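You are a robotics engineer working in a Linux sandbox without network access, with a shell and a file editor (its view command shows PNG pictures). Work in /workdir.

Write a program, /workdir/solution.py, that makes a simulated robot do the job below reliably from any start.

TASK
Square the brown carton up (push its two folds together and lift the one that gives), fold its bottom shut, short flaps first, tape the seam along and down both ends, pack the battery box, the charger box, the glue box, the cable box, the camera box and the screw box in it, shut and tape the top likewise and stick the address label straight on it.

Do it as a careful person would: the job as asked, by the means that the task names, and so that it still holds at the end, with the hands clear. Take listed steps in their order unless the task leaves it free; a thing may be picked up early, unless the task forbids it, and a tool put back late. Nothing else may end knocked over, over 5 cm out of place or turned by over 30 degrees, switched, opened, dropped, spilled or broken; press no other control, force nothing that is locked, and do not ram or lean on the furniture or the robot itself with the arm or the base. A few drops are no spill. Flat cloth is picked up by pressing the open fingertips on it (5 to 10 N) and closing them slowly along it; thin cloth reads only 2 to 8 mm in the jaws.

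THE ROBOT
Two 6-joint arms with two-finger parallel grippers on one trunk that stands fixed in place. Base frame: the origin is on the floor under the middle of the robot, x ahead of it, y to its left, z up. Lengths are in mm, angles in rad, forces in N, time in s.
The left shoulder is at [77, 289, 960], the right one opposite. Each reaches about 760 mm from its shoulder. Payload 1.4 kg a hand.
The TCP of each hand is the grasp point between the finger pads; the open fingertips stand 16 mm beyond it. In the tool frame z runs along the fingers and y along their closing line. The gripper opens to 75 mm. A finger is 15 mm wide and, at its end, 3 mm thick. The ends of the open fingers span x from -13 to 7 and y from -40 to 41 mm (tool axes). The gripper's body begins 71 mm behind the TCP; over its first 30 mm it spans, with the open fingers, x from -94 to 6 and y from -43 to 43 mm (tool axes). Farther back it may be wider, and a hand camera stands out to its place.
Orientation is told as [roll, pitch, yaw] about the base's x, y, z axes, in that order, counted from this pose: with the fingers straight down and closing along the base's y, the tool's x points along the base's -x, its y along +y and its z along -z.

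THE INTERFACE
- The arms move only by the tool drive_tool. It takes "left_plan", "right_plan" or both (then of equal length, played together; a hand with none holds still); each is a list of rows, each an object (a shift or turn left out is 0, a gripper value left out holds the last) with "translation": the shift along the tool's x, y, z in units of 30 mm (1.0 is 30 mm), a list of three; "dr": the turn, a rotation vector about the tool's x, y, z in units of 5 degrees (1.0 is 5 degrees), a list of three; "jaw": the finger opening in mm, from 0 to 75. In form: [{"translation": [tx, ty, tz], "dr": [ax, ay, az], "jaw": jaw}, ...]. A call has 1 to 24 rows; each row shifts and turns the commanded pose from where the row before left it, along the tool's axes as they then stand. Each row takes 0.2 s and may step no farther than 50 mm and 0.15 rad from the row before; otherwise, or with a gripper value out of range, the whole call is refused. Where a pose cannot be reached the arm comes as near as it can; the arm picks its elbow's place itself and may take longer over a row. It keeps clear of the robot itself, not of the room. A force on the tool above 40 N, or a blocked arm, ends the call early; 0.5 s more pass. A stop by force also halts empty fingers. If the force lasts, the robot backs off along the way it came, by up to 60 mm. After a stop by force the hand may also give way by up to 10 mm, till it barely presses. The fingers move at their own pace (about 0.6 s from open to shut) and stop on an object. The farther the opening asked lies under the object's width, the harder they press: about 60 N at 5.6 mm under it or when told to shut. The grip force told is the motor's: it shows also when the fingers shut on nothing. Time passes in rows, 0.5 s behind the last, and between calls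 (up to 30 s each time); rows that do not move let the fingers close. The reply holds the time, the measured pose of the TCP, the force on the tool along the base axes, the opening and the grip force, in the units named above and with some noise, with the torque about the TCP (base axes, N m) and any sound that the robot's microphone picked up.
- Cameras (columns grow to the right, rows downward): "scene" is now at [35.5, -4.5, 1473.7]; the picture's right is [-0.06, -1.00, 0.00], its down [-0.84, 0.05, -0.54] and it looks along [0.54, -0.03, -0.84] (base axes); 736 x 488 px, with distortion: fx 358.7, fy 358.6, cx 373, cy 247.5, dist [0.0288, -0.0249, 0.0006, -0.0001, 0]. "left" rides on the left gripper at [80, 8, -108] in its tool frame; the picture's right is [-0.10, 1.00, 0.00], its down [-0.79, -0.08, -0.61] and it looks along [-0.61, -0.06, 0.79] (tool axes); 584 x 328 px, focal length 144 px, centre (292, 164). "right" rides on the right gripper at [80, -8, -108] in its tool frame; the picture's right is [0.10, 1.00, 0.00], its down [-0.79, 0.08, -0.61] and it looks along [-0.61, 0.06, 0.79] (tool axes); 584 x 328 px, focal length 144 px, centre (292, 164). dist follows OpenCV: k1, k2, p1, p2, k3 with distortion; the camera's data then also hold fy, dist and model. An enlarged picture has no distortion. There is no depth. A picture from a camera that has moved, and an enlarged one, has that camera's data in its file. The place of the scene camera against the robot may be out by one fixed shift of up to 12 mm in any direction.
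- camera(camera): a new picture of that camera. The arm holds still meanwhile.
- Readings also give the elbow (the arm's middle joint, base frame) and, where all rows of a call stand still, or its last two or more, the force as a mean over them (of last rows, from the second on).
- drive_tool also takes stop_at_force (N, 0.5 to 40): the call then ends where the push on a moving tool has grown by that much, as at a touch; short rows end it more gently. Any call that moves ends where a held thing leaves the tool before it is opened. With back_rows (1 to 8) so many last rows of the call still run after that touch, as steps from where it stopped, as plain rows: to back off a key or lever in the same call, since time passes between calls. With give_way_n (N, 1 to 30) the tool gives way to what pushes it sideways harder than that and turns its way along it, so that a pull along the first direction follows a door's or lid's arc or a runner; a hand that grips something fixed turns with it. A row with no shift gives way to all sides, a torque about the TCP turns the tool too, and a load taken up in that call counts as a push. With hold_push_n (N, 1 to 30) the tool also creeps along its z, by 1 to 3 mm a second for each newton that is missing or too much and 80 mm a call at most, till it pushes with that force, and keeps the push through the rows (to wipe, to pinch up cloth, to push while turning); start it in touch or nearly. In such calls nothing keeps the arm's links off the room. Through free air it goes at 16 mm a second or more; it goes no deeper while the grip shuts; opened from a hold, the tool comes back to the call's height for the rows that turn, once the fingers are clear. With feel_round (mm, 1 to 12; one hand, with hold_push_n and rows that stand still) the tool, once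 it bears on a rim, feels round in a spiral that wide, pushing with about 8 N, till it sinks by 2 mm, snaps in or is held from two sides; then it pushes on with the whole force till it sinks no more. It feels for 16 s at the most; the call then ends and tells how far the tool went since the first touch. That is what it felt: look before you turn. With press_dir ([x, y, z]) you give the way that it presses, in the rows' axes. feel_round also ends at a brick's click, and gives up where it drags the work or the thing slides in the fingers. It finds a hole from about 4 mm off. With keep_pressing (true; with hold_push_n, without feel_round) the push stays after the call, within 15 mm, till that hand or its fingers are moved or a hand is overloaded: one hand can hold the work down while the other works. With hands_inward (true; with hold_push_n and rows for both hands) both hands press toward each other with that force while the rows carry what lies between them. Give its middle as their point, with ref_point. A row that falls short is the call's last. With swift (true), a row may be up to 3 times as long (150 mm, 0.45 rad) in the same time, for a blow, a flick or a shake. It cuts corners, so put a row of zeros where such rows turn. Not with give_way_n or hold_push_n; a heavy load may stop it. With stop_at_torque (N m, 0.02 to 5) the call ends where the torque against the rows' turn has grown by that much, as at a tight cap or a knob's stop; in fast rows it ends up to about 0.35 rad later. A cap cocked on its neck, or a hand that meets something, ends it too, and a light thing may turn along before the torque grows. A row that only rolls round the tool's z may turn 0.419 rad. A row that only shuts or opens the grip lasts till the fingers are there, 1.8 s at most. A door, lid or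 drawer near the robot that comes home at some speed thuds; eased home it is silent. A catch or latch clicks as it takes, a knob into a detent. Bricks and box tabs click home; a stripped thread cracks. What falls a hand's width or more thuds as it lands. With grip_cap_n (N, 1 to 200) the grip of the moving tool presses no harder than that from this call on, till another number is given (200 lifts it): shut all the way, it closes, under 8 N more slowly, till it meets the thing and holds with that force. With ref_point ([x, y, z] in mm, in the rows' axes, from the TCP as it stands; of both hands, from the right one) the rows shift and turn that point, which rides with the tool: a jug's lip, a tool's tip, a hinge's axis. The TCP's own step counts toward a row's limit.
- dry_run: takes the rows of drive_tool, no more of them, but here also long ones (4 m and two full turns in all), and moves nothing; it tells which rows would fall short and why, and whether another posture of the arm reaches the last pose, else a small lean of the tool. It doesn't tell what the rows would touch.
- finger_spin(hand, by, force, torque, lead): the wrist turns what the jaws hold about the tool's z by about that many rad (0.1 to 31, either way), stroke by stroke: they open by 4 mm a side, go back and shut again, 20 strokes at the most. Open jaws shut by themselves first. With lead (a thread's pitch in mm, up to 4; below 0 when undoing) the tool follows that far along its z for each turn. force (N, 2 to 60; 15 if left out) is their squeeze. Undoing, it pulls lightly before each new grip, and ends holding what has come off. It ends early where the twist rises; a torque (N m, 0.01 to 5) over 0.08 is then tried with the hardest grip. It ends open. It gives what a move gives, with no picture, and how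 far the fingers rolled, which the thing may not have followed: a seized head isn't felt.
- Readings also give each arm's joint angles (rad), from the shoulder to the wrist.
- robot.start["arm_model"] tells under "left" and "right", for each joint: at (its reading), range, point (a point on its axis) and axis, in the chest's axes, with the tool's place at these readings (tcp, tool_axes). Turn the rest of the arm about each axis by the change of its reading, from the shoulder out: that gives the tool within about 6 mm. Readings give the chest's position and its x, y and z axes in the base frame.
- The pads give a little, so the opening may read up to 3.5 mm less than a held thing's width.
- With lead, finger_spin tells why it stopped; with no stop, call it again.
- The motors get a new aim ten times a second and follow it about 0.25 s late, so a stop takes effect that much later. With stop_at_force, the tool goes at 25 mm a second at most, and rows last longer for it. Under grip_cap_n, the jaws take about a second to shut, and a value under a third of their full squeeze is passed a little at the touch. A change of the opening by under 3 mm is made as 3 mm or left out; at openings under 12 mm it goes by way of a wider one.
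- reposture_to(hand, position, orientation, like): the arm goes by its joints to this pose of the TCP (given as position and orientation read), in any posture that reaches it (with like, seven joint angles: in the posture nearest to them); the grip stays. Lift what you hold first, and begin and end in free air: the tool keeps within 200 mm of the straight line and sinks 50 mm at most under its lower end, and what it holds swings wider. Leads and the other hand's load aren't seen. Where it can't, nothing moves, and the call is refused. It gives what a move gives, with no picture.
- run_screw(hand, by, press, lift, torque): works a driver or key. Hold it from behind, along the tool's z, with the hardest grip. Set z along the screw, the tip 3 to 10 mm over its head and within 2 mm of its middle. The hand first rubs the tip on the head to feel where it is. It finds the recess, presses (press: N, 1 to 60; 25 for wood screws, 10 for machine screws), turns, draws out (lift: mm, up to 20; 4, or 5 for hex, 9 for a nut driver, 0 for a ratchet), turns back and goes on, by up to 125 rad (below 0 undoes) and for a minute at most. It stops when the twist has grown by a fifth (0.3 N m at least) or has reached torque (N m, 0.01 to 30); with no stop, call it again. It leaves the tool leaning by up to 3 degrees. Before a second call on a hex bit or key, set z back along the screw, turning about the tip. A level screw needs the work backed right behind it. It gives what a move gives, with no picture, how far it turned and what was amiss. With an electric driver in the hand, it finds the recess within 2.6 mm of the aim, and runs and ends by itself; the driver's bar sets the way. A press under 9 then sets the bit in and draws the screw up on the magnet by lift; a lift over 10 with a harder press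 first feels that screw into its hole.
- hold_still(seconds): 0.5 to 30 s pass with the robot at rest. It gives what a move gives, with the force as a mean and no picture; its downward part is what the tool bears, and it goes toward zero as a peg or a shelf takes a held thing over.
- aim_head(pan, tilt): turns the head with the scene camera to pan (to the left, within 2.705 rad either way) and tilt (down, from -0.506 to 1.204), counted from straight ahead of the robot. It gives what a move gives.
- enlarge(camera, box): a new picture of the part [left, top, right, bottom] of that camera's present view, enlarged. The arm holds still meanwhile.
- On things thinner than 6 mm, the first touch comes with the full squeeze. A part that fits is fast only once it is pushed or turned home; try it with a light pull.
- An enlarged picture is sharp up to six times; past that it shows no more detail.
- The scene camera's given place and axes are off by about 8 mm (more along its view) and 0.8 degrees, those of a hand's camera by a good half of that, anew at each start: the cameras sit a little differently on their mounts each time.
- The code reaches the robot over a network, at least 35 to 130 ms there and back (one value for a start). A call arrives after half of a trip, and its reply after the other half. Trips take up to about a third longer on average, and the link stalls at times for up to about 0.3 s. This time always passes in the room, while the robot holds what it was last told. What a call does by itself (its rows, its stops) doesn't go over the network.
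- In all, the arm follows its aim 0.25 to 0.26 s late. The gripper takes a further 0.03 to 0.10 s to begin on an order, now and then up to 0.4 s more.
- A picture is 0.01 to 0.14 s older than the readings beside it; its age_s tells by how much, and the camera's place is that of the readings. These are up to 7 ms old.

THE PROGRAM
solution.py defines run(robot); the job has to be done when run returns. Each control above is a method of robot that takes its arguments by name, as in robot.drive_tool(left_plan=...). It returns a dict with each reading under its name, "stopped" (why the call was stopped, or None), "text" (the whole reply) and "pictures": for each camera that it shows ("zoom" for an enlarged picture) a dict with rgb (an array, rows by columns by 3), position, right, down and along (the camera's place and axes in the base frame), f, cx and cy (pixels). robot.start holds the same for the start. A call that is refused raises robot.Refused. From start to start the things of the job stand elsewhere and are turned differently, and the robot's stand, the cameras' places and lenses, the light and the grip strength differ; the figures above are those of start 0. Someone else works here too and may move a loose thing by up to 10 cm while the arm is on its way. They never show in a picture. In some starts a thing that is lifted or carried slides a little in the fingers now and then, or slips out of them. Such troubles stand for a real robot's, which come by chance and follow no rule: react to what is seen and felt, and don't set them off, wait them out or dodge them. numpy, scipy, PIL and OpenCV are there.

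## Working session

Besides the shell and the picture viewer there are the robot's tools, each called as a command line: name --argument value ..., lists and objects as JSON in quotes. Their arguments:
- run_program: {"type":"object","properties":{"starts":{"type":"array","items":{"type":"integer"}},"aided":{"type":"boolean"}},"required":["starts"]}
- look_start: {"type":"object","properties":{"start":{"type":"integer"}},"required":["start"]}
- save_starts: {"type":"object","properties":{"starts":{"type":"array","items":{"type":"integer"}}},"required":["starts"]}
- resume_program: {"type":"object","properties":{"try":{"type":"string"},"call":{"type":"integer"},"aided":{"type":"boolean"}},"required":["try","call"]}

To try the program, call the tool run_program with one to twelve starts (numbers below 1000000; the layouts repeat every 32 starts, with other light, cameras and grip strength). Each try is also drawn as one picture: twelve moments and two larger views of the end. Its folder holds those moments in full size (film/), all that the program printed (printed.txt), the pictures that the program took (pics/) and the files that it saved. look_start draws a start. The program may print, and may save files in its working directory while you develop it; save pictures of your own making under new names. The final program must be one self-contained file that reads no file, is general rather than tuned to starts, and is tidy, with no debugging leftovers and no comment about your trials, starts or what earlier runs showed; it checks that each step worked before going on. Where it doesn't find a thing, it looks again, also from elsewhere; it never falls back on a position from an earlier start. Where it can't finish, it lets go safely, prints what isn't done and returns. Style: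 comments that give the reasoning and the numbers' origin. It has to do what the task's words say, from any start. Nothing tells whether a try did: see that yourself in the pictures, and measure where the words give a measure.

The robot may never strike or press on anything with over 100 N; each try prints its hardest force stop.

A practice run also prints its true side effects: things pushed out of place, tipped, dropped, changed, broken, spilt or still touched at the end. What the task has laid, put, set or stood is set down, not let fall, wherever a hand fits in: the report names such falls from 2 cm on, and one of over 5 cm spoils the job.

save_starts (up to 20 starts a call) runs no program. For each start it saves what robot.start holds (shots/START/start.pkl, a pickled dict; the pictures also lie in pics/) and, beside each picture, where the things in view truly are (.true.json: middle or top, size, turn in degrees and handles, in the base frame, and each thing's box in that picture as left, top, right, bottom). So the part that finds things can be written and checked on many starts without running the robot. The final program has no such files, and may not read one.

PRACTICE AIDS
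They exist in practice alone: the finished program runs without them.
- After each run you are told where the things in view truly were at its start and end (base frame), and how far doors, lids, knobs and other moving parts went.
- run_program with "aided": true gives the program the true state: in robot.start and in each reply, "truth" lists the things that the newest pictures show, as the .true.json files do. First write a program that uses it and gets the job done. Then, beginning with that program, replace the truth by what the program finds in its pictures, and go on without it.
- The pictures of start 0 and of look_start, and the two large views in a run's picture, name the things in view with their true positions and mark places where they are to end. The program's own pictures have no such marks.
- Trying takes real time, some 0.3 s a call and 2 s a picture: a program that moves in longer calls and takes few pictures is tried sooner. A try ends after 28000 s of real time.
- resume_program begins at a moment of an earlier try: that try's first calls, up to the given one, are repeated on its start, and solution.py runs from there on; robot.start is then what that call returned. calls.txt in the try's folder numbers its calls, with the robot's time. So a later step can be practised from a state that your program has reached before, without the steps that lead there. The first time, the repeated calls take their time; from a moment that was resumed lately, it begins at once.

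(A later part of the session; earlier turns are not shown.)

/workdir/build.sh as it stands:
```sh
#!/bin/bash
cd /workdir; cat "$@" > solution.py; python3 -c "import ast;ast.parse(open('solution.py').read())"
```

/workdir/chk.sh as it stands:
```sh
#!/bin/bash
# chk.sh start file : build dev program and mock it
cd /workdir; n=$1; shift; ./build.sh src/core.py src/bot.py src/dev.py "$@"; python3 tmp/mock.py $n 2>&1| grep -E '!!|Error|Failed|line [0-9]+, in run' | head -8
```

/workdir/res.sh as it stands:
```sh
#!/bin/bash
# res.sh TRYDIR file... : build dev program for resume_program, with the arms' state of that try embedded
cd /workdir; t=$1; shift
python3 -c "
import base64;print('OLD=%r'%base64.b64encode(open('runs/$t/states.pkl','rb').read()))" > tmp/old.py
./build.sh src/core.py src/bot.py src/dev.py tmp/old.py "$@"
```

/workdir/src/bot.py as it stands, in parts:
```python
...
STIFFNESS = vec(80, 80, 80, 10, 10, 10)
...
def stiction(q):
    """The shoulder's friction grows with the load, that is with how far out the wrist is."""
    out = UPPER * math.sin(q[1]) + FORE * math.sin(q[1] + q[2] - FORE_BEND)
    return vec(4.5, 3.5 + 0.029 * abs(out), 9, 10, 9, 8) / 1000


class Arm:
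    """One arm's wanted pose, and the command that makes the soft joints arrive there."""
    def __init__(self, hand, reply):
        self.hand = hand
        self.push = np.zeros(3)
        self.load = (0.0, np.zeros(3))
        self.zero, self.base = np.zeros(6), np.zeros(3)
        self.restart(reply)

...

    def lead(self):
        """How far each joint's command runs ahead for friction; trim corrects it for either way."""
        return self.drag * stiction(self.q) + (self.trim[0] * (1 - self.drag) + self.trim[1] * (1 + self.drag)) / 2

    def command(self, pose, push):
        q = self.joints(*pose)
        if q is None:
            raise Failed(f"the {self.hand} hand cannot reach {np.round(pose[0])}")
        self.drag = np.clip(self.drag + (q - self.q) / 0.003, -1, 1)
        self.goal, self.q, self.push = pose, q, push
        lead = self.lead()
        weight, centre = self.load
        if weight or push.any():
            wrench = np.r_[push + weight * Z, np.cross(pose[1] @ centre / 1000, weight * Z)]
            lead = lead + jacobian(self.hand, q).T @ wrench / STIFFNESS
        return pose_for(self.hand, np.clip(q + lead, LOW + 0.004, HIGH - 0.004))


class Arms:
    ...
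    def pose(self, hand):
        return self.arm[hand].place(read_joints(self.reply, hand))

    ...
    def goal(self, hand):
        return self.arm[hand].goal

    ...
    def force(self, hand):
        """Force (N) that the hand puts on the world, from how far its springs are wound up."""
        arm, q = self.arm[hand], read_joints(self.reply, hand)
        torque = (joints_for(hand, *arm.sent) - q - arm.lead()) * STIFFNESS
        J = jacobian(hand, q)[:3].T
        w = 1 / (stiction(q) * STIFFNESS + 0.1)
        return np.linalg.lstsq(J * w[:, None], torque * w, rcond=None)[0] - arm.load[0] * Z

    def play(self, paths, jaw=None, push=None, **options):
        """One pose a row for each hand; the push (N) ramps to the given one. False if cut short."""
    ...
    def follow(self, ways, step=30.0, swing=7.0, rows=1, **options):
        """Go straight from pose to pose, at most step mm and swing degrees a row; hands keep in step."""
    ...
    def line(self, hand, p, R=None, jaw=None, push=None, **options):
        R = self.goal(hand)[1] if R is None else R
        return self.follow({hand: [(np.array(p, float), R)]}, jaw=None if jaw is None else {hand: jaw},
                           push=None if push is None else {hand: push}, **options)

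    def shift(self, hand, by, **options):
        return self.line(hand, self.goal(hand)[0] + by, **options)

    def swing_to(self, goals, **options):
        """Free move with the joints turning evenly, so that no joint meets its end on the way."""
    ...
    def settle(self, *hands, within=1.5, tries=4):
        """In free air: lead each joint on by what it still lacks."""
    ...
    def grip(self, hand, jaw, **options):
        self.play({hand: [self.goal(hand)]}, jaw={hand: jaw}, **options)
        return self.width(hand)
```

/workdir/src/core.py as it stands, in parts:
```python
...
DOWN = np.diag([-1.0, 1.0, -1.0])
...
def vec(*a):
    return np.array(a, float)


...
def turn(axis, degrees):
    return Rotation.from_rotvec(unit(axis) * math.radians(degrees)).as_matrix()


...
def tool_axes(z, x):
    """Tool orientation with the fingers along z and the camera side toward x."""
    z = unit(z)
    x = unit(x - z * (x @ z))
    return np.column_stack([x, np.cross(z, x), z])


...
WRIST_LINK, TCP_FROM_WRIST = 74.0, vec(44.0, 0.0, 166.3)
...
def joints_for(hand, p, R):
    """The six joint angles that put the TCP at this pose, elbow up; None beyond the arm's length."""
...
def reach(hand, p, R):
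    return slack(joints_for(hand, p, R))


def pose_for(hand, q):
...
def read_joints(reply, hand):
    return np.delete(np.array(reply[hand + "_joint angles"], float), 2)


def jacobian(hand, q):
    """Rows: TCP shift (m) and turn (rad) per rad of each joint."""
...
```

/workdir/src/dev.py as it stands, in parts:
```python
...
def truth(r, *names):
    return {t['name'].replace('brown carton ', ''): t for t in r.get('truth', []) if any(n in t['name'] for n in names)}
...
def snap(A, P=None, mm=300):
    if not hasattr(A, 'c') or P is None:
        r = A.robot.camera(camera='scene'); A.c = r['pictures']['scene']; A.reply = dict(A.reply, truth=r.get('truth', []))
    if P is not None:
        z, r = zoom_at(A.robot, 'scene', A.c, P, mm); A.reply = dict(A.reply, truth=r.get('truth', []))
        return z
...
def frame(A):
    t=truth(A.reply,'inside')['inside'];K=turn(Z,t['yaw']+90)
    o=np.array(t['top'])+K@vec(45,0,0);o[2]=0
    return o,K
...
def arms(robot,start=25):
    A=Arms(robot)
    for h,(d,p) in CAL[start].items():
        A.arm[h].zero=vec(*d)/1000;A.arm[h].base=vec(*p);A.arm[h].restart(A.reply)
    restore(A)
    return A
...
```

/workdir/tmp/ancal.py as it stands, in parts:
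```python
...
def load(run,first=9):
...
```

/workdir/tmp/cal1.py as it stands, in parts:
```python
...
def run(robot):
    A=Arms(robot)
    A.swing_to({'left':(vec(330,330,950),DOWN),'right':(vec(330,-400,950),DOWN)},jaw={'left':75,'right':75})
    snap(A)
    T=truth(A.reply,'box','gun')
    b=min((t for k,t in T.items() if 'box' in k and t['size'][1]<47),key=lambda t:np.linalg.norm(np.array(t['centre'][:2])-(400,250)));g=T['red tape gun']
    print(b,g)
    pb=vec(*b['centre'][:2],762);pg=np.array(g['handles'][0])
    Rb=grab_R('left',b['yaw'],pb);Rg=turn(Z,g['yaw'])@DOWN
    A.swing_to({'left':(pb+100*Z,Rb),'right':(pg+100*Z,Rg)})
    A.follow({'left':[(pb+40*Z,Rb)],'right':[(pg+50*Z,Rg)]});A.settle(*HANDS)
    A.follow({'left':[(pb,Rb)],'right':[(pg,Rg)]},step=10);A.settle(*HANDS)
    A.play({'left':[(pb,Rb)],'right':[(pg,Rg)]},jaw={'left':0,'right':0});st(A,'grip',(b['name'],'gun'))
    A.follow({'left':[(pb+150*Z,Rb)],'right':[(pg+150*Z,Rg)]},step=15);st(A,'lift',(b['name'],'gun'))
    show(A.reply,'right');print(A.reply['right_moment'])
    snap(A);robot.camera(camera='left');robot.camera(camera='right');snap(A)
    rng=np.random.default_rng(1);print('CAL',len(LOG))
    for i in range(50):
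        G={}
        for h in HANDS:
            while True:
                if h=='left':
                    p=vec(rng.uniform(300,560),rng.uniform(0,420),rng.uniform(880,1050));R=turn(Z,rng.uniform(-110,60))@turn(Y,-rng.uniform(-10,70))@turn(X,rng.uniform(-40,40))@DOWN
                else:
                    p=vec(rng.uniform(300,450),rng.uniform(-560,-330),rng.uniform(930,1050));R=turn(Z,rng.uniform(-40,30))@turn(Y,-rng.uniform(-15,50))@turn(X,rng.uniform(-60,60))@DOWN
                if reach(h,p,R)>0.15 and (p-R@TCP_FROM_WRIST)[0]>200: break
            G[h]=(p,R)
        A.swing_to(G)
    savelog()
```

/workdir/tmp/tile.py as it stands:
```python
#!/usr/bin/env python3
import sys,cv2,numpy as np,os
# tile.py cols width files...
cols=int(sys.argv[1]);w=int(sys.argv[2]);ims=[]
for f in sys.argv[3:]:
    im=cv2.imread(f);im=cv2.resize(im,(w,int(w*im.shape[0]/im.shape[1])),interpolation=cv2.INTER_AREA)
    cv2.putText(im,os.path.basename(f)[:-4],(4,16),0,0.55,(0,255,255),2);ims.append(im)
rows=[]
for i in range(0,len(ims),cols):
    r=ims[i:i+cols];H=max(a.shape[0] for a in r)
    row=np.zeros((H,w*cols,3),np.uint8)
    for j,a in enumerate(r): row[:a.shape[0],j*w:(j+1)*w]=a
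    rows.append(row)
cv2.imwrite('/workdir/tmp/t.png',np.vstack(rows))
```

View /workdir/tmp/t.png

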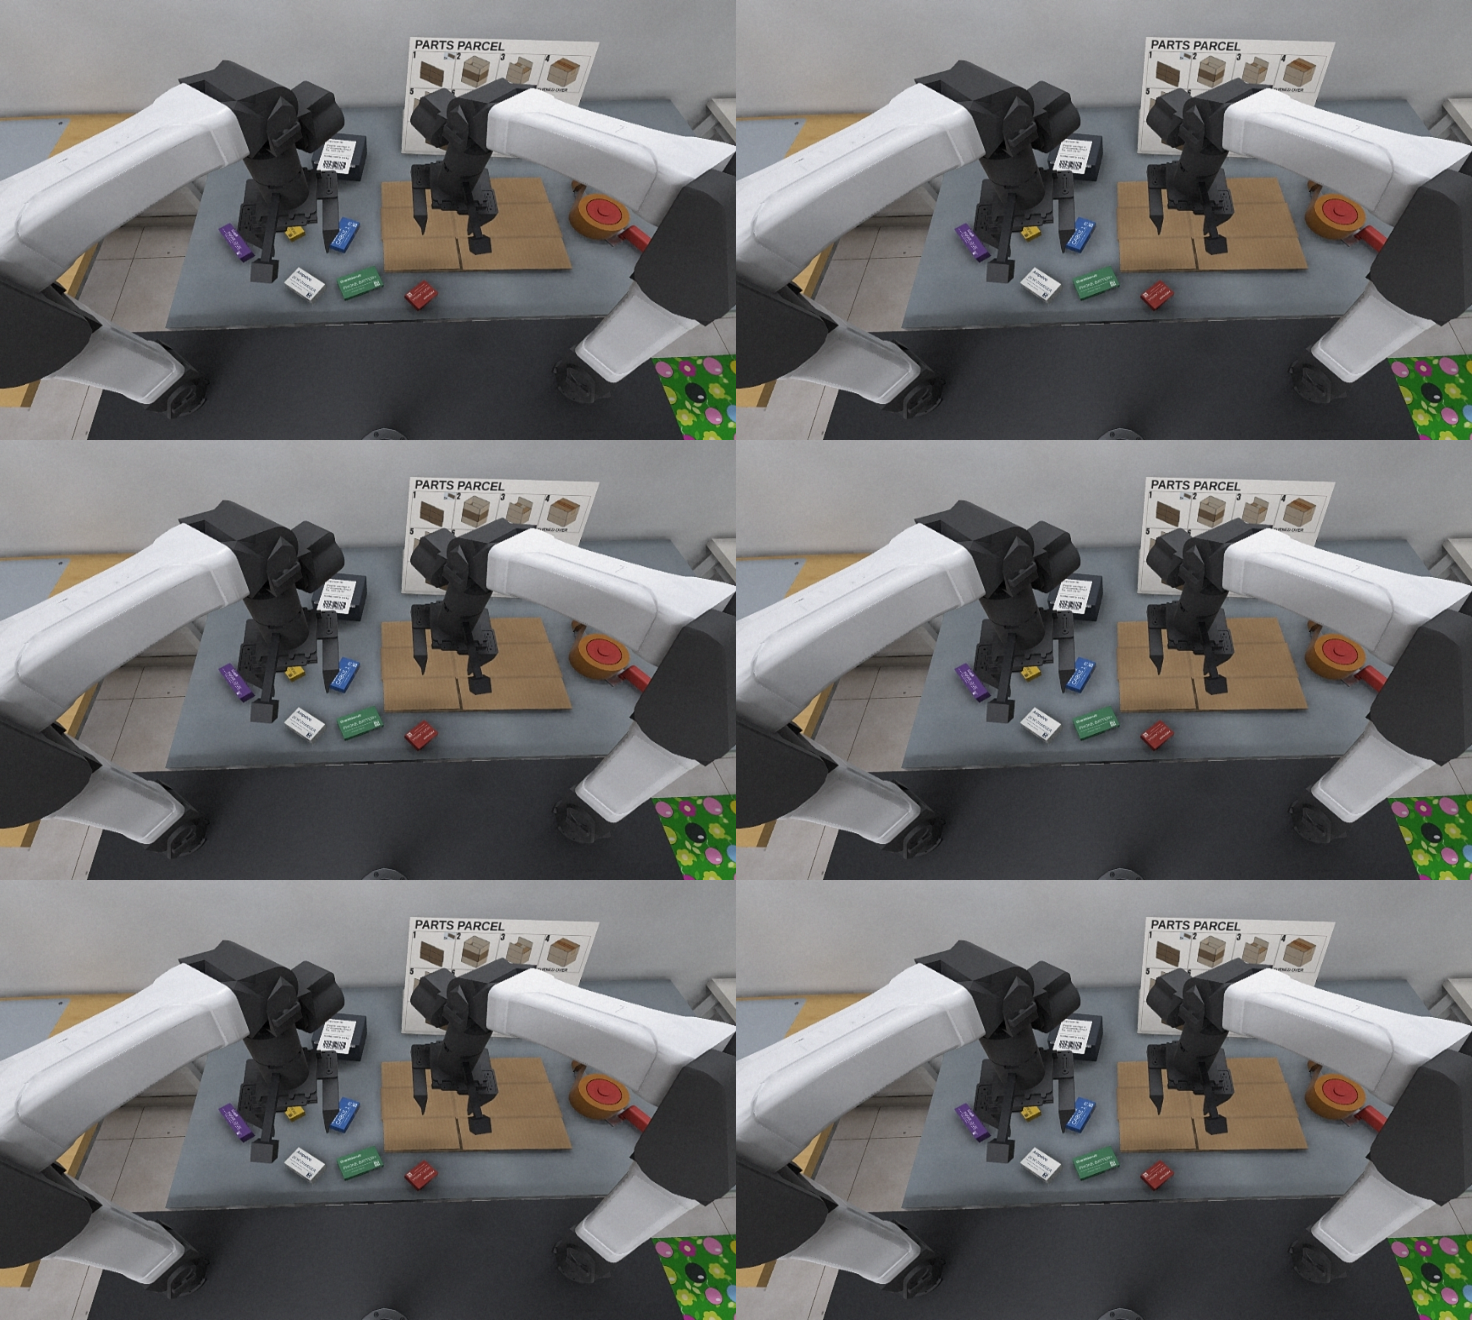

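```bash
cd /workdir; cat > tmp/gm.py <<'E'
import sys,pickle;sys.path.insert(0,'src')
exec(open('src/core.py').read());exec(open('src/bot.py').read())
np.set_printoptions(precision=2,suppress=True,linewidth=200)
L=pickle.load(open('runs/016_start25/log.pkl','rb'));h='right'
rows=[];rhs=[]
for i in range(9,24):
    q=read_joints(L[i][1],h);qp=read_joints(L[i-1][1],h);c=joints_for(h,*L[i][0][h]);p,R=pose_for(h,q)
    tq=(c-q-np.sign(q-qp)*stiction(q))*STIFFNESS;J=jacobian(h,q)
    M=np.c_[J[2],np.array([J[3:].T@np.cross(R[:,k]/1000,Z) for k in range(3)]).T]
    w=(np.abs(q-qp)>.05)/STIFFNESS
    rows.append(M*w[:,None]);rhs.append(tq*w)
x=np.linalg.lstsq(np.vstack(rows),np.concatenate(rhs),rcond=None)[0];print(x[0],x[1:]/x[0],(np.vstack(rows)@x-np.concatenate(rhs)).std())
E
python3 tmp/gm.py
python3 - <<'E'
s=open('/workdir/src/bot.py').read()
s=s.replace("        self.load = (0.0, np.zeros(3))\n","        self.load = (0.0, np.zeros(3))\n        self.point = np.zeros(3)\n")
s=s.replace('''        weight, centre = self.load
        if weight or push.any():
            wrench = np.r_[push + weight * Z, np.cross(pose[1] @ centre / 1000, weight * Z)]
            lead = lead + jacobian(self.hand, q).T @ wrench / STIFFNESS
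''','''        if self.load[0] or push.any():
            lead = lead + (self.lever(q, self.point) @ push + self.lever(q, self.load[1])[:, 2] * self.load[0]) / STIFFNESS
''')
s=s.replace('''    def lead(self):''','''    def lever(self, q, point):
        """Joint torques per newton along x, y and z at this point of the tool frame."""
        J = jacobian(self.hand, q)
        return J[:3].T + np.cross(J[3:].T, pose_for(self.hand, q)[1] @ point / 1000)

    def lead(self):''')
s=s.replace('''        J = jacobian(hand, q)[:3].T
''','''        torque -= arm.lever(q, arm.load[1])[:, 2] * arm.load[0]
        J = arm.lever(q, arm.point)
''')
s=s.replace("rcond=None)[0] - arm.load[0] * Z","rcond=None)[0]")
open('/workdir/src/bot.py','w').write(s)
E
```

```text
4.3875048654083075 [-111.89   19.88  -15.42] 0.004861009608471625
```

```bash
cd /workdir
cat > tmp/gunh.py <<'E'
ROLLER=vec(141.5,-50.5,0)
def take_gun(A,at=-65):
    g=truth(A.reply,'gun')['red tape gun'];K=turn(Z,g['yaw']);pg=np.array(g['centre'])+K@vec(at,-18,0);R=K@DOWN
    A.swing_to({'right':(pg+110*Z,R)},jaw={'right':55})
    A.line('right',pg+50*Z);A.settle('right');A.line('right',pg,step=10);A.settle('right');A.grip('right',0)
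    a=A.arm['right'];a.point=DOWN@(ROLLER-vec(at,-18,0));a.load=(4.4,DOWN@(vec(20,0,0)-vec(at,-18,0)))
    A.line('right',pg+150*Z,step=15)
def gun_pose(A,roller,az,g):
    a=turn(Z,az)@X;T=np.cross(Z,a);gx=-Z*math.cos(math.radians(g))+T*math.sin(math.radians(g))
    R=tool_axes(a,-gx);return roller-R@A.arm['right'].point,R
def roller(A): p,R=A.pose('right');return p+R@A.arm['right'].point
def gst(A,tag):
    p,R=A.pose('right');g=truth(A.reply,'gun').get('red tape gun');extra=[k for k in A.reply if 'sound' in k or 'heard' in k]
    print(tag,'roller',roller(A).round(),'F',A.force('right').round(1),'gun',None if g is None else (R.T@(np.array(g['centre'])-p)).round(),[A.reply[k] for k in extra],[t for t in A.reply['truth'] if 'tape' in t['name'] and 'gun' not in t['name']])
E
cat > tmp/e8.py <<'E'
@logged
def run(robot):
    A=arms(robot)
    A.line('right',A.goal('right')[0]+vec(0,0,120))
    A.swing_to({'right':(vec(330,-450,980),DOWN)})
    snap(A);snap(A,vec(540,-570,770),170)
    take_gun(A);gst(A,'held');robot.camera(camera='right')
    az=25;T=turn(Z,az)@Y;S=vec(580,-360,766)
    G=lambda s,h=0,g=-35:gun_pose(A,S+T*s+h*Z,az,g)
    A.swing_to({'right':G(0,90)});snap(A);gst(A,'up')
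    A.line('right',*G(0,25));A.settle('right');snap(A,S+30*Z,120);gst(A,'over');robot.camera(camera='right')
    A.line('right',*G(0,0),step=5);gst(A,'touch')
    A.line('right',*G(0,0),push=-6*Z,rows=4);gst(A,'press')
    for s in range(15,91,15): A.line('right',*G(s,0),step=4);gst(A,s)
    snap(A,S+30*Z,150);robot.camera(camera='right')
    print(A.reply['text'][-600:])
E
./res.sh 019_start25 tmp/gunh.py tmp/e8.py; python3 - <<'E'
exec(open('/workdir/src/core.py').read())
for az in (0,25,45):
  for g in (-50,-35,0,40):
    a=turn(Z,az)@X;T=np.cross(Z,a);gx=-Z*math.cos(math.radians(g))+T*math.sin(math.radians(g));R=tool_axes(a,-gx)
    print(az,g,[round(reach('right',vec(580,-360,766)+T*s-R@vec(-206.5,-32.5,0),R),2) for s in (0,45,90)],(vec(580,-360,766)-R@vec(-206.5,-32.5,0)).round())
E
```

```text
0 -50 [-0.21, -0.21, -0.21] [ 580. -223.  924.]
0 -35 [-0.47, -0.47, -0.47] [ 580. -268.  954.]
0 0 [-1.08, -1.08, -1.08] [ 580. -392.  972.]
0 40 [-0.38, -0.38, -0.38] [ 580. -518.  903.]
25 -50 [-0.21, -0.21, -0.23] [ 522. -236.  924.]
25 -35 [-0.47, -0.47, -0.47] [ 541. -277.  954.]
25 0 [-0.86, -0.85, -0.95] [ 594. -389.  972.]
25 40 [-0.38, -0.38, -0.38] [ 647. -503.  903.]
45 -50 [-0.21, -0.21, -0.32] [ 483. -263.  924.]
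45 -35 [-0.47, -0.47, -0.47] [ 515. -295.  954.]
45 0 [-1.08, -0.93, -0.74] [ 603. -383.  972.]
45 40 [-0.38, -0.38, -0.38] [ 691. -471.  903.]
```

```bash
cd /workdir; cat > tmp/gs.py <<'E'
exec(open('/workdir/src/core.py').read())
import itertools,json
ROLLER=vec(141.5,-50.5,0)
def grip(a,flip):  # tool axes in gun frame
    z=-Z*math.cos(math.radians(a))+X*math.sin(math.radians(a))
    return tool_axes(z,X if flip else -X)
def gunR(az,g):
    a=turn(Z,az)@X;T=np.cross(Z,a);gx=-Z*math.cos(math.radians(g))+T*math.sin(math.radians(g))
    return np.column_stack([gx,np.cross(-a,gx),-a])
def path(c,az,top):
    T=turn(Z,az)@Y;P=lambda s,z:vec(*c,top+z)+T*s
    return [(P(-135,-45),0),(P(-135,5),-10),(P(-110,12),-25),(P(0,12),-35),(P(120,12),-50),(P(135,-50),-52),(P(145,-60),-30)]
def score(hand,a,flip,c,az,top,at=-70):
    G=grip(a,flip);s=9;mx=999
    for r,g in path(c,az,top):
        K=gunR(az,g);p=r+K@(vec(at,-18,0)-ROLLER);R=K@G
        s=min(s,reach(hand,p,R));mx=min(mx,p[0],(p-R@TCP_FROM_WRIST)[0]+40)
        if s<0: break
    return s,mx
if __name__=='__main__':
  for flip in (0,1):
    for a in (-30,0,30,45,60):
        out=[]
        for az in range(-120,181,30):
            good=[]
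            for c in itertools.product(range(350,601,50),range(-350,51,50)):
                s1,m1=score('right',a,flip,c,az,848)
                if s1>0.1 and m1>220:
                    s2,m2=score('right',a,flip,c,az,934);good.append(s2>.1 and m2>220)
            if good: out.append(f'az{az}:{len(good)}/{sum(good)}')
        print('flip',flip,'a',a,*out)
  for n in range(0):pass
E
python3 tmp/gs.py; python3 - <<'E'
import json,glob
o=[]
for n in range(32):
    g=None
    for c in ['scene','right','left']:
        for t in json.load(open(f'/workdir/shots/{n}/pics/000_{c}.true.json'))['things']:
            if 'gun' in t['name']: g=t
    o.append((n,g and [int(v) for v in g['handles'][0][:2]],g and int(g['yaw'])))
print(o)
E
```

```text
flip 0 a -30
flip 0 a 0
flip 0 a 30
flip 0 a 45
flip 0 a 60
flip 1 a -30
flip 1 a 0 az-30:6/6 az0:33/32 az30:24/23 az60:3/3
flip 1 a 30 az0:15/9 az30:17/8
flip 1 a 45 az0:3/0 az30:5/0
flip 1 a 60 az30:1/0
[(0, None, None), (1, None, None), (2, None, None), (3, None, None), (4, None, None), (5, None, None), (6, None, None), (7, None, None), (8, None, None), (9, None, None), (10, None, None), (11, None, None), (12, None, None), (13, None, None), (14, None, None), (15, None, None), (16, None, None), (17, None, None), (18, None, None), (19, None, None), (20, None, None), (21, None, None), (22, None, None), (23, None, None), (24, None, None), (25, None, None), (26, None, None), (27, None, None), (28, None, None), (29, None, None), (30, None, None), (31, None, None)]
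```

```bash
cd /workdir
cat > tmp/gunh.py <<'E'
ROLLER=vec(141.5,-50.5,0)
FLIP=tool_axes(-Z,X)
def gun_now(A):
    g=truth(A.reply,'gun')['red tape gun'];return np.array(g['centre']),turn(Z,g['yaw'])
def grab_gun(A,G,at,h='right'):
    c,K=gun_now(A);pg=c+K@vec(at,-18,0);R=K@G
    A.swing_to({h:(pg+110*Z,R)},jaw={h:55})
    A.line(h,pg+50*Z);A.settle(h);A.line(h,pg,step=10);A.settle(h);A.grip(h,0)
    a=A.arm[h];a.point=G.T@(ROLLER-vec(at,-18,0));a.load=(4.4,G.T@(vec(20,0,0)-vec(at,-18,0)))
    return pg,R
def drop_gun(A,h='right'):
    a=A.arm[h];a.load=(0,a.load[1]);a.point=np.zeros(3);A.play({h:[A.goal(h)]*2});A.grip(h,55);A.shift(h,110*Z)
def take_gun(A,at=-55,yaw=45):
    c,K=gun_now(A)
    if math.degrees(math.atan2(K[1,0],K[0,0]))<yaw-8:
        pg,R=grab_gun(A,DOWN,-70);K1=turn(Z,yaw);p1=c+K1@vec(-70,-18,0)
        A.follow({'right':[(pg+15*Z,R),(p1+15*Z,K1@DOWN),(p1,K1@DOWN)]},step=10,swing=4);drop_gun(A)
    pg,R=grab_gun(A,FLIP,at);A.line('right',pg+150*Z,step=15)
def gun_pose(A,roller,az,g,h='right'):
    a=turn(Z,az)@X;T=np.cross(Z,a);gx=-Z*math.cos(math.radians(g))+T*math.sin(math.radians(g))
    R=tool_axes(a,gx);return roller-R@A.arm[h].point,R
def roller(A,h='right'): p,R=A.pose(h);return p+R@A.arm[h].point
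def gst(A,tag,h='right'):
    p,R=A.pose(h);g=truth(A.reply,'gun').get('red tape gun');extra=[k for k in A.reply if 'sound' in k or 'heard' in k]
    print(tag,'roller',roller(A,h).round(),'F',A.force(h).round(1),'gun',None if g is None else (R.T@(np.array(g['centre'])-p)).round(),*[A.reply[k] for k in extra],*[t for t in A.reply['truth'] if 'tape' in t['name'] and 'gun' not in t['name']])
E
cat > tmp/e8.py <<'E'
@logged
def run(robot):
    A=arms(robot)
    A.line('right',A.goal('right')[0]+vec(0,0,120))
    A.swing_to({'right':(vec(330,-450,980),DOWN)})
    snap(A);snap(A,vec(540,-570,770),170)
    take_gun(A);gst(A,'held')
    az=0;T=turn(Z,az)@Y;S=vec(590,-380,766)
    G=lambda s,h=0,g=-35:gun_pose(A,S+T*s+h*Z,az,g)
    A.swing_to({'right':G(0,90)});snap(A);gst(A,'up')
    A.line('right',*G(0,25));A.settle('right');snap(A,S+30*Z,120);gst(A,'over');robot.camera(camera='left');snap(A)
    A.line('right',*G(0,0),step=5);gst(A,'touch')
    A.line('right',*G(0,0),push=-6*Z,rows=4);gst(A,'press')
    for s in range(15,91,15): A.line('right',*G(s,0),step=4);gst(A,s)
    snap(A,S+30*Z,150)
    print(A.reply['text'][-300:])
E
./res.sh 019_start25 tmp/gunh.py tmp/e8.py; python3 - <<'E'
exec(open('/workdir/src/core.py').read())
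for az in (0,):
  for g in (-50,-35,0,40):
    a=turn(Z,az)@X;T=np.cross(Z,a);gx=-Z*math.cos(math.radians(g))+T*math.sin(math.radians(g));R=tool_axes(a,gx)
    print(az,g,[round(reach('right',vec(590,-380,766)+T*s-R@vec(196.5,32.5,0),R),2) for s in (0,45,90)],(vec(590,-380,766)-R@vec(196.5,32.5,0)).round())
E
```

```text
0 -50 [0.21, 0.24, 0.29] [ 590. -250.  917.]
0 -35 [0.32, 0.34, 0.36] [ 590. -294.  946.]
0 0 [0.45, 0.43, 0.42] [ 590. -412.  962.]
0 40 [0.37, 0.3, 0.24] [ 590. -531.  896.]
```

resume_program --try "019_start25" --call 18 --aided true

```text
start 25: the program crashed; ended at 25 s after 4 calls; force stops 0; side effects: order carton front bottom is still touched; picture: runs/022_start25/film.png
truly, at the start (base frame, mm): battery box middle [387.0, 116.0, 749.0], turned -144.0 degrees; brown carton inside top [445.0, -105.0, 828.0], turned -90.0 degrees; charger box middle [601.0, 267.0, 757.0], turned 140.0 degrees; glue box middle [444.0, 211.0, 753.0], turned -178.0 degrees; cable box middle [515.0, 85.0, 752.0], turned -2.0 degrees; camera box middle [432.0, 336.0, 751.0], turned -15.0 degrees; screw box middle [550.0, 158.0, 750.0], turned -67.0 degrees; address label middle [665.0, 150.0, 815.0], turned -90.0 degrees; brown carton left bottom flap middle [400.0, -70.0, 749.0], turned to 0.0 degrees (shut 90.0, open 0.0); brown carton front bottom flap middle [396.0, -105.0, 742.0], turned to 0.0 degrees (shut 90.0, open 0.0); brown carton left wall middle [490.0, -70.0, 749.0], turned to 2.0 degrees (shut 90.0, open 0.0); brown carton back bottom flap middle [396.0, -275.0, 752.0], turned to 0.0 degrees (shut 90.0, open 0.0); brown carton back wall middle [490.0, -275.0, 752.0], turned to 178.0 degrees (shut 90.0, open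 0.0); brown carton left top flap middle [580.0, -70.0, 749.0], turned to 0.0 degrees (shut 90.0, open 0.0); brown carton front top flap middle [584.0, -105.0, 742.0], turned to 0.0 degrees (shut 90.0, open 0.0); brown carton back top flap middle [584.0, -275.0, 752.0], turned to 0.0 degrees (shut 90.0, open 0.0)
truly, at the end (base frame, mm): battery box middle [387.0, 116.0, 749.0], turned -144.0 degrees; brown carton inside top [452.0, -109.0, 828.0], turned -90.0 degrees; charger box middle [601.0, 267.0, 757.0], turned 140.0 degrees; glue box middle [444.0, 211.0, 753.0], turned -178.0 degrees; cable box middle [515.0, 85.0, 752.0], turned -2.0 degrees; camera box middle [432.0, 336.0, 751.0], turned -15.0 degrees; screw box middle [550.0, 158.0, 750.0], turned -67.0 degrees; address label middle [665.0, 150.0, 815.0], turned -90.0 degrees; brown carton front bottom flap middle [403.0, -109.0, 742.0], turned to -0.1 degrees (shut 90.0, open 0.0); brown carton left bottom flap middle [407.0, -74.0, 749.0], turned to -0.7 degrees (shut 90.0, open 0.0); brown carton left wall middle [497.0, -74.0, 749.0], turned to 2.0 degrees (shut 90.0, open 0.0); brown carton back bottom flap middle [403.0, -279.0, 752.0], turned to 0.0 degrees (shut 90.0, open 0.0); brown carton back wall middle [497.0, -279.0, 752.0], turned to 178.0 degrees (shut 90.0, open 0.0); brown carton left top flap middle [587.0, -74.0, 749.0], turned to 0.0 degrees (shut 90.0, open 0.0); brown carton front top flap middle [591.0, -109.0, 742.0], turned to 0.0 degrees (shut 90.0, open 0.0); brown carton back top flap middle [591.0, -279.0, 752.0], turned to 0.0 degrees (shut 90.0, open 0.0)
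truly, parts that move: brown carton left bottom flap turns from 90 (shut) to 0 (open) degrees: 0 at the start, -0.7 to 0 on the way, -0.7 at the end; brown carton front bottom flap turns from 90 (shut) to 0 (open) degrees: 0 at the start, -0.1 to 0 on the way, -0.1 at the end; brown carton left wall turns from 90 (shut) to 0 (open) degrees: 2 at the start, 2 to 2 on the way, 2 at the end; brown carton back bottom flap turns from 90 (shut) to 0 (open) degrees: 0 at the start, 0 to 0 on the way, 0 at the end; brown carton back wall turns from 90 (shut) to 0 (open) degrees: 178 at the start, 178 to 178 on the way, 178 at the end; brown carton left top flap turns from 90 (shut) to 0 (open) degrees: 0 at the start, 0 to 0 on the way, 0 at the end; brown carton front top flap turns from 90 (shut) to 0 (open) degrees: 0 at the start, 0 to 0 on the way, 0 at the end; brown carton back top flap turns from 90 (shut) to 0 (open) degrees: 0 at the start, 0 to 0 on the way, 0 at the end
Traceback (most recent call last):
  File "solution.py", line 388, in run
    try: f(robot)
         ~^^^^^^^
  File "solution.py", line 438, in run
    take_gun(A);gst(A,'held')
    ~~~~~~~~^^^
  File "solution.py", line 420, in take_gun
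    c,K=gun_now(A)
        ~~~~~~~^^^
  File "solution.py", line 410, in gun_now
    g=truth(A.reply,'gun')['red tape gun'];return np.array(g['centre']),turn(Z,g['yaw'])
      ~~~~~~~~~~~~~~~~~~~~^^^^^^^^^^^^^^^^
KeyError: 'red tape gun'
```

```bash
cd /workdir; python3 - <<'E'
s=open('tmp/gunh.py').read()
s=s.replace("def gun_now(A):\n","""def see_gun(A):
    for cam in ('scene','right','left'):
        if truth(A.reply,'gun'): return
        A.reply=dict(A.reply,truth=A.robot.camera(camera=cam)['truth'])
def gun_now(A):
    see_gun(A)
""")
open('tmp/gunh.py','w').write(s)
s=open('tmp/e8.py').read()
s=s.replace("vec(330,-450,980)","vec(330,-380,950)").replace("snap(A);snap(A,vec(540,-570,770),170)","snap(A)")
open('tmp/e8.py','w').write(s)
E
./res.sh 019_start25 tmp/gunh.py tmp/e8.py
```

```text
(no output)
```

resume_program --try "019_start25" --call 18 --aided true

```text
start 25: the program crashed; ended at 25 s after 6 calls; force stops 0; side effects: order carton front bottom is still touched; picture: runs/023_start25/film.png
truly, at the start (base frame, mm): battery box middle [387.0, 116.0, 749.0], turned -144.0 degrees; brown carton inside top [445.0, -105.0, 828.0], turned -90.0 degrees; charger box middle [601.0, 267.0, 757.0], turned 140.0 degrees; glue box middle [444.0, 211.0, 753.0], turned -178.0 degrees; cable box middle [515.0, 85.0, 752.0], turned -2.0 degrees; camera box middle [432.0, 336.0, 751.0], turned -15.0 degrees; screw box middle [550.0, 158.0, 750.0], turned -67.0 degrees; address label middle [665.0, 150.0, 815.0], turned -90.0 degrees; brown carton left bottom flap middle [400.0, -70.0, 749.0], turned to 0.0 degrees (shut 90.0, open 0.0); brown carton front bottom flap middle [396.0, -105.0, 742.0], turned to 0.0 degrees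 (shut 90.0, open 0.0); brown carton left wall middle [490.0, -70.0, 749.0], turned to 2.0 degrees (shut 90.0, open 0.0); brown carton back bottom flap middle [396.0, -275.0, 752.0], turned to 0.0 degrees (shut 90.0, open 0.0); brown carton back wall middle [490.0, -275.0, 752.0], turned to 178.0 degrees (shut 90.0, open 0.0); brown carton left top flap middle [580.0, -70.0, 749.0], turned to 0.0 degrees (shut 90.0, open 0.0); brown carton front top flap middle [584.0, -105.0, 742.0], turned to 0.0 degrees (shut 90.0, open 0.0); brown carton back top flap middle [584.0, -275.0, 752.0], turned to 0.0 degrees (shut 90.0, open 0.0)
truly, at the end (base frame, mm): battery box middle [387.0, 116.0, 749.0], turned -144.0 degrees; brown carton inside top [452.0, -109.0, 828.0], turned -90.0 degrees; charger box middle [601.0, 267.0, 757.0], turned 140.0 degrees; glue box middle [444.0, 211.0, 753.0], turned -178.0 degrees; cable box middle [515.0, 85.0, 752.0], turned -2.0 degrees; camera box middle [432.0, 336.0, 751.0], turned -15.0 degrees; screw box middle [550.0, 158.0, 750.0], turned -67.0 degrees; address label middle [665.0, 150.0, 815.0], turned -90.0 degrees; brown carton front bottom flap middle [403.0, -109.0, 742.0], turned to -0.1 degrees (shut 90.0, open 0.0); brown carton left bottom flap middle [407.0, -74.0, 749.0], turned to -0.7 degrees (shut 90.0, open 0.0); brown carton left wall middle [497.0, -74.0, 749.0], turned to 2.0 degrees (shut 90.0, open 0.0); brown carton back bottom flap middle [403.0, -279.0, 752.0], turned to 0.0 degrees (shut 90.0, open 0.0); brown carton back wall middle [497.0, -279.0, 752.0], turned to 178.0 degrees (shut 90.0, open 0.0); brown carton left top flap middle [587.0, -74.0, 749.0], turned to 0.0 degrees (shut 90.0, open 0.0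); brown carton front top flap middle [591.0, -109.0, 742.0], turned to 0.0 degrees (shut 90.0, open 0.0); brown carton back top flap middle [591.0, -279.0, 752.0], turned to 0.0 degrees (shut 90.0, open 0.0)
truly, parts that move: brown carton left bottom flap turns from 90 (shut) to 0 (open) degrees: 0 at the start, -0.7 to 0 on the way, -0.7 at the end; brown carton front bottom flap turns from 90 (shut) to 0 (open) degrees: 0 at the start, -0.1 to 0 on the way, -0.1 at the end; brown carton left wall turns from 90 (shut) to 0 (open) degrees: 2 at the start, 2 to 2 on the way, 2 at the end; brown carton back bottom flap turns from 90 (shut) to 0 (open) degrees: 0 at the start, 0 to 0 on the way, 0 at the end; brown carton back wall turns from 90 (shut) to 0 (open) degrees: 178 at the start, 178 to 178 on the way, 178 at the end; brown carton left top flap turns from 90 (shut) to 0 (open) degrees: 0 at the start, 0 to 0 on the way, 0 at the end; brown carton front top flap turns from 90 (shut) to 0 (open) degrees: 0 at the start, 0 to 0 on the way, 0 at the end; brown carton back top flap turns from 90 (shut) to 0 (open) degrees: 0 at the start, 0 to 0 on the way, 0 at the end
Traceback (most recent call last):
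  File "solution.py", line 388, in run
    try: f(robot)
         ~^^^^^^^
  File "solution.py", line 443, in run
    take_gun(A);gst(A,'held')
    ~~~~~~~~^^^
  File "solution.py", line 425, in take_gun
    c,K=gun_now(A)
        ~~~~~~~^^^
  File "solution.py", line 415, in gun_now
    g=truth(A.reply,'gun')['red tape gun'];return np.array(g['centre']),turn(Z,g['yaw'])
      ~~~~~~~~~~~~~~~~~~~~^^^^^^^^^^^^^^^^
KeyError: 'red tape gun'
```

```bash
cd /workdir; ls runs/023_start25/pics; python3 - <<'E'
import pickle
L=pickle.load(open('runs/023_start25/log.pkl','rb'))
print([t['name'] for t in L[-1][1]['truth']])
E
python3 tmp/tile.py 2 600 runs/023_start25/pics/*scene.png runs/023_start25/pics/*right.png
```

```text
026_scene.json
026_scene.png
027_scene.json
027_scene.png
028_right.json
028_right.png
029_left.json
029_left.png
['battery box', 'brown carton inside', 'charger box', 'glue box', 'cable box', 'camera box', 'screw box', 'address label', 'brown carton front bottom flap', 'brown carton left bottom flap', 'brown carton left wall', 'brown carton back bottom flap', 'brown carton right bottom flap', 'brown carton back wall', 'brown carton left top flap', 'brown carton front top flap']
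```

View /workdir/tmp/t.png

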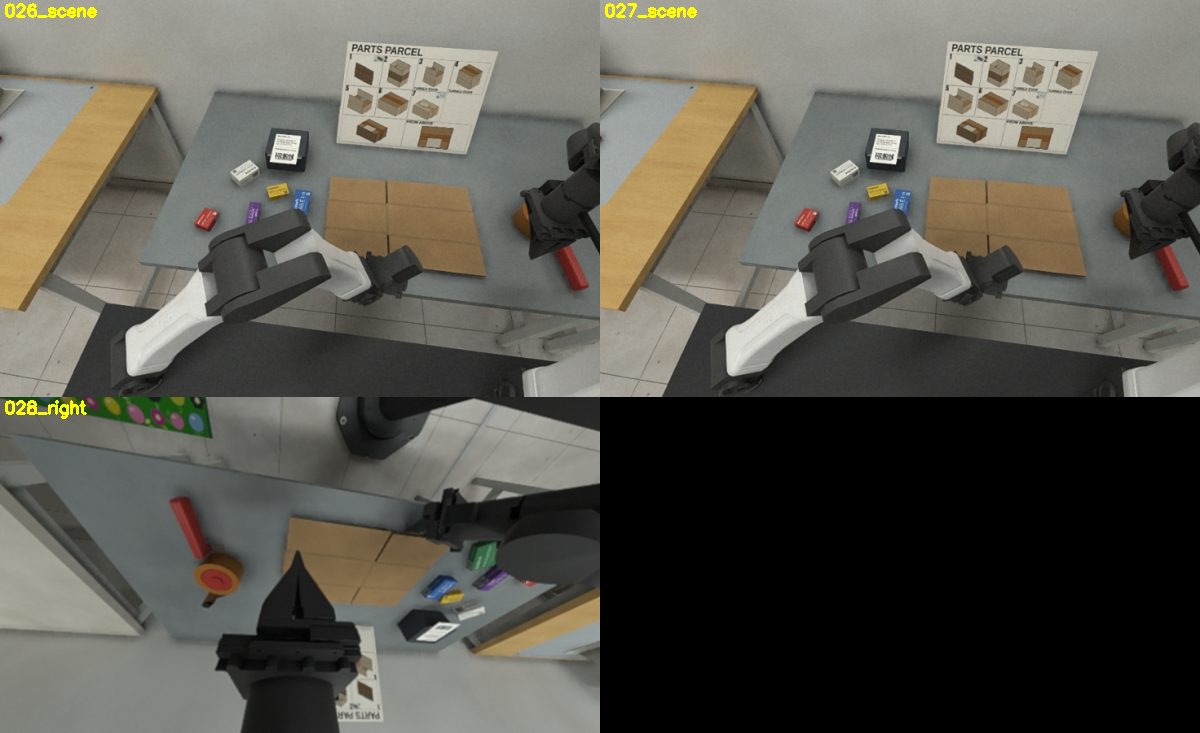

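```bash
cd /workdir; python3 - <<'E'
s=open('tmp/gunh.py').read()
a=s.index("def see_gun");b=s.index("def grab_gun")
s=s[:a]+"""GUN=[vec(499,-573,769),turn(Z,5)]
def gun_now(A):
    g=truth(A.reply,'gun').get('red tape gun')
    if g: GUN[:]=np.array(g['centre']),turn(Z,g['yaw'])
    return GUN
"""+s[b:]
s=s.replace("swing=4);drop_gun(A)","swing=4);drop_gun(A);GUN[1]=K1")
open('tmp/gunh.py','w').write(s)
s=open('tmp/e8.py').read()
s=s.replace("vec(330,-380,950)),DOWN","vec(330,-450,950)),DOWN").replace(";robot.camera(camera='left');snap(A)","")
open('tmp/e8.py','w').write(s)
E
./chk.sh 25 tmp/gunh.py tmp/e8.py; ./res.sh 019_start25 tmp/gunh.py tmp/e8.py
```

```text
!!! call 19 right row 1 unreachable [ 462. -653.  820.] None
  File "/workdir/solution.py", line 388, in run
  File "/workdir/solution.py", line 440, in run
    raise Failed(f"the {hand} hand cannot reach {np.round(goals[hand][0])}")
<run_path>.Failed: the right hand cannot reach [ 473. -625.  879.]
```

resume_program --try "019_start25" --call 18 --aided true

```text
start 25: the program crashed; ended at 42 s after 16 calls; force stops 0; side effects: order carton front bottom is still touched; picture: runs/024_start25/film.png
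truly, at the start (base frame, mm): battery box middle [387.0, 116.0, 749.0], turned -144.0 degrees; brown carton inside top [445.0, -105.0, 828.0], turned -90.0 degrees; charger box middle [601.0, 267.0, 757.0], turned 140.0 degrees; glue box middle [444.0, 211.0, 753.0], turned -178.0 degrees; cable box middle [515.0, 85.0, 752.0], turned -2.0 degrees; camera box middle [432.0, 336.0, 751.0], turned -15.0 degrees; screw box middle [550.0, 158.0, 750.0], turned -67.0 degrees; address label middle [665.0, 150.0, 815.0], turned -90.0 degrees; brown carton left bottom flap middle [400.0, -70.0, 749.0], turned to 0.0 degrees (shut 90.0, open 0.0); brown carton front bottom flap middle [396.0, -105.0, 742.0], turned to 0.0 degrees (shut 90.0, open 0.0); brown carton left wall middle [490.0, -70.0, 749.0], turned to 2.0 degrees (shut 90.0, open 0.0); brown carton back bottom flap middle [396.0, -275.0, 752.0], turned to 0.0 degrees (shut 90.0, open 0.0); brown carton back wall middle [490.0, -275.0, 752.0], turned to 178.0 degrees (shut 90.0, open 0.0); brown carton left top flap middle [580.0, -70.0, 749.0], turned to 0.0 degrees (shut 90.0, open 0.0); brown carton front top flap middle [584.0, -105.0, 742.0], turned to 0.0 degrees (shut 90.0, open 0.0); brown carton back top flap middle [584.0, -275.0, 752.0], turned to 0.0 degrees (shut 90.0, open 0.0)
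truly, at the end (base frame, mm): battery box middle [387.0, 116.0, 749.0], turned -144.0 degrees; brown carton inside top [453.0, -109.0, 829.0], turned -90.0 degrees; charger box middle [601.0, 267.0, 757.0], turned 140.0 degrees; glue box middle [444.0, 211.0, 753.0], turned -178.0 degrees; cable box middle [515.0, 85.0, 752.0], turned -2.0 degrees; camera box middle [432.0, 336.0, 751.0], turned -15.0 degrees; screw box middle [550.0, 158.0, 750.0], turned -67.0 degrees; address label middle [665.0, 150.0, 815.0], turned -90.0 degrees; brown carton front bottom flap middle [403.0, -109.0, 742.0], turned to -0.1 degrees (shut 90.0, open 0.0); brown carton left bottom flap middle [407.0, -74.0, 749.0], turned to -0.7 degrees (shut 90.0, open 0.0); red tape gun middle [498.0, -575.0, 769.0], turned 48.0 degrees; brown carton left wall middle [497.0, -74.0, 749.0], turned to 2.0 degrees (shut 90.0, open 0.0); brown carton back bottom flap middle [403.0, -279.0, 752.0], turned to 0.0 degrees (shut 90.0, open 0.0); brown carton right bottom flap middle [407.0, -314.0, 745.0], turned to -0.0 degrees (shut 90.0, open 0.0); brown carton back wall middle [497.0, -279.0, 752.0], turned to 178.0 degrees (shut 90.0, open 0.0); brown carton left top flap middle [587.0, -74.0, 749.0], turned to 0.0 degrees (shut 90.0, open 0.0)
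truly, parts that move: brown carton left bottom flap turns from 90 (shut) to 0 (open) degrees: 0 at the start, -0.7 to 0 on the way, -0.7 at the end; brown carton front bottom flap turns from 90 (shut) to 0 (open) degrees: 0 at the start, -0.1 to 0 on the way, -0.1 at the end; brown carton left wall turns from 90 (shut) to 0 (open) degrees: 2 at the start, 2 to 2 on the way, 2 at the end; brown carton back bottom flap turns from 90 (shut) to 0 (open) degrees: 0 at the start, 0 to 0 on the way, 0 at the end; brown carton back wall turns from 90 (shut) to 0 (open) degrees: 178 at the start, 178 to 178 on the way, 178 at the end; brown carton left top flap turns from 90 (shut) to 0 (open) degrees: 0 at the start, 0 to 0 on the way, 0 at the end; brown carton front top flap turns from 90 (shut) to 0 (open) degrees: 0 at the start, 0 to 0 on the way, 0 at the end; brown carton back top flap turns from 90 (shut) to 0 (open) degrees: 0 at the start, 0 to 0 on the way, 0 at the end
   cut short: {'right': 'row 2 (row 2: joint 4 at its end (1 is at the shoulder); short by 14.0 mm and 0.087 rad)'}
Traceback (most recent call last):
  File "solution.py", line 388, in run
    try: f(robot)
         ~^^^^^^^
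  File "solution.py", line 441, in run
    take_gun(A);gst(A,'held')
    ~~~~~~~~^^^
  File "solution.py", line 427, in take_gun
    pg,R=grab_gun(A,FLIP,at);A.line('right',pg+150*Z,step=15)
         ~~~~~~~~^^^^^^^^^^^
  File "solution.py", line 416, in grab_gun
    A.swing_to({h:(pg+110*Z,R)},jaw={h:55})
    ~~~~~~~~~~^^^^^^^^^^^^^^^^^^^^^^^^^^^^^
  File "solution.py", line 297, in swing_to
    raise Failed(f"the {hand} hand cannot reach {np.round(goals[hand][0])}")
<run_path>.Failed: the right hand cannot reach [ 475. -628.  879.]
```

```bash
cd /workdir; python3 - <<'E'
s=open('tmp/gunh.py').read()
s=s.replace("p1=c+K1@vec(-70,-18,0)\n","p1=vec(370,-570,769);c=p1-K1@vec(-70,-18,0)\n").replace("GUN[1]=K1","GUN[:]=c,K1").replace("A.shift(h,110*Z)","A.shift(h,80*Z)").replace("pg+110*Z","pg+80*Z").replace("pg+150*Z","pg+100*Z").replace("yaw=45","yaw=40")
open('tmp/gunh.py','w').write(s)
E
./chk.sh 25 tmp/gunh.py tmp/e8.py; ./res.sh 019_start25 tmp/gunh.py tmp/e8.py
```

```text
(no output)
```

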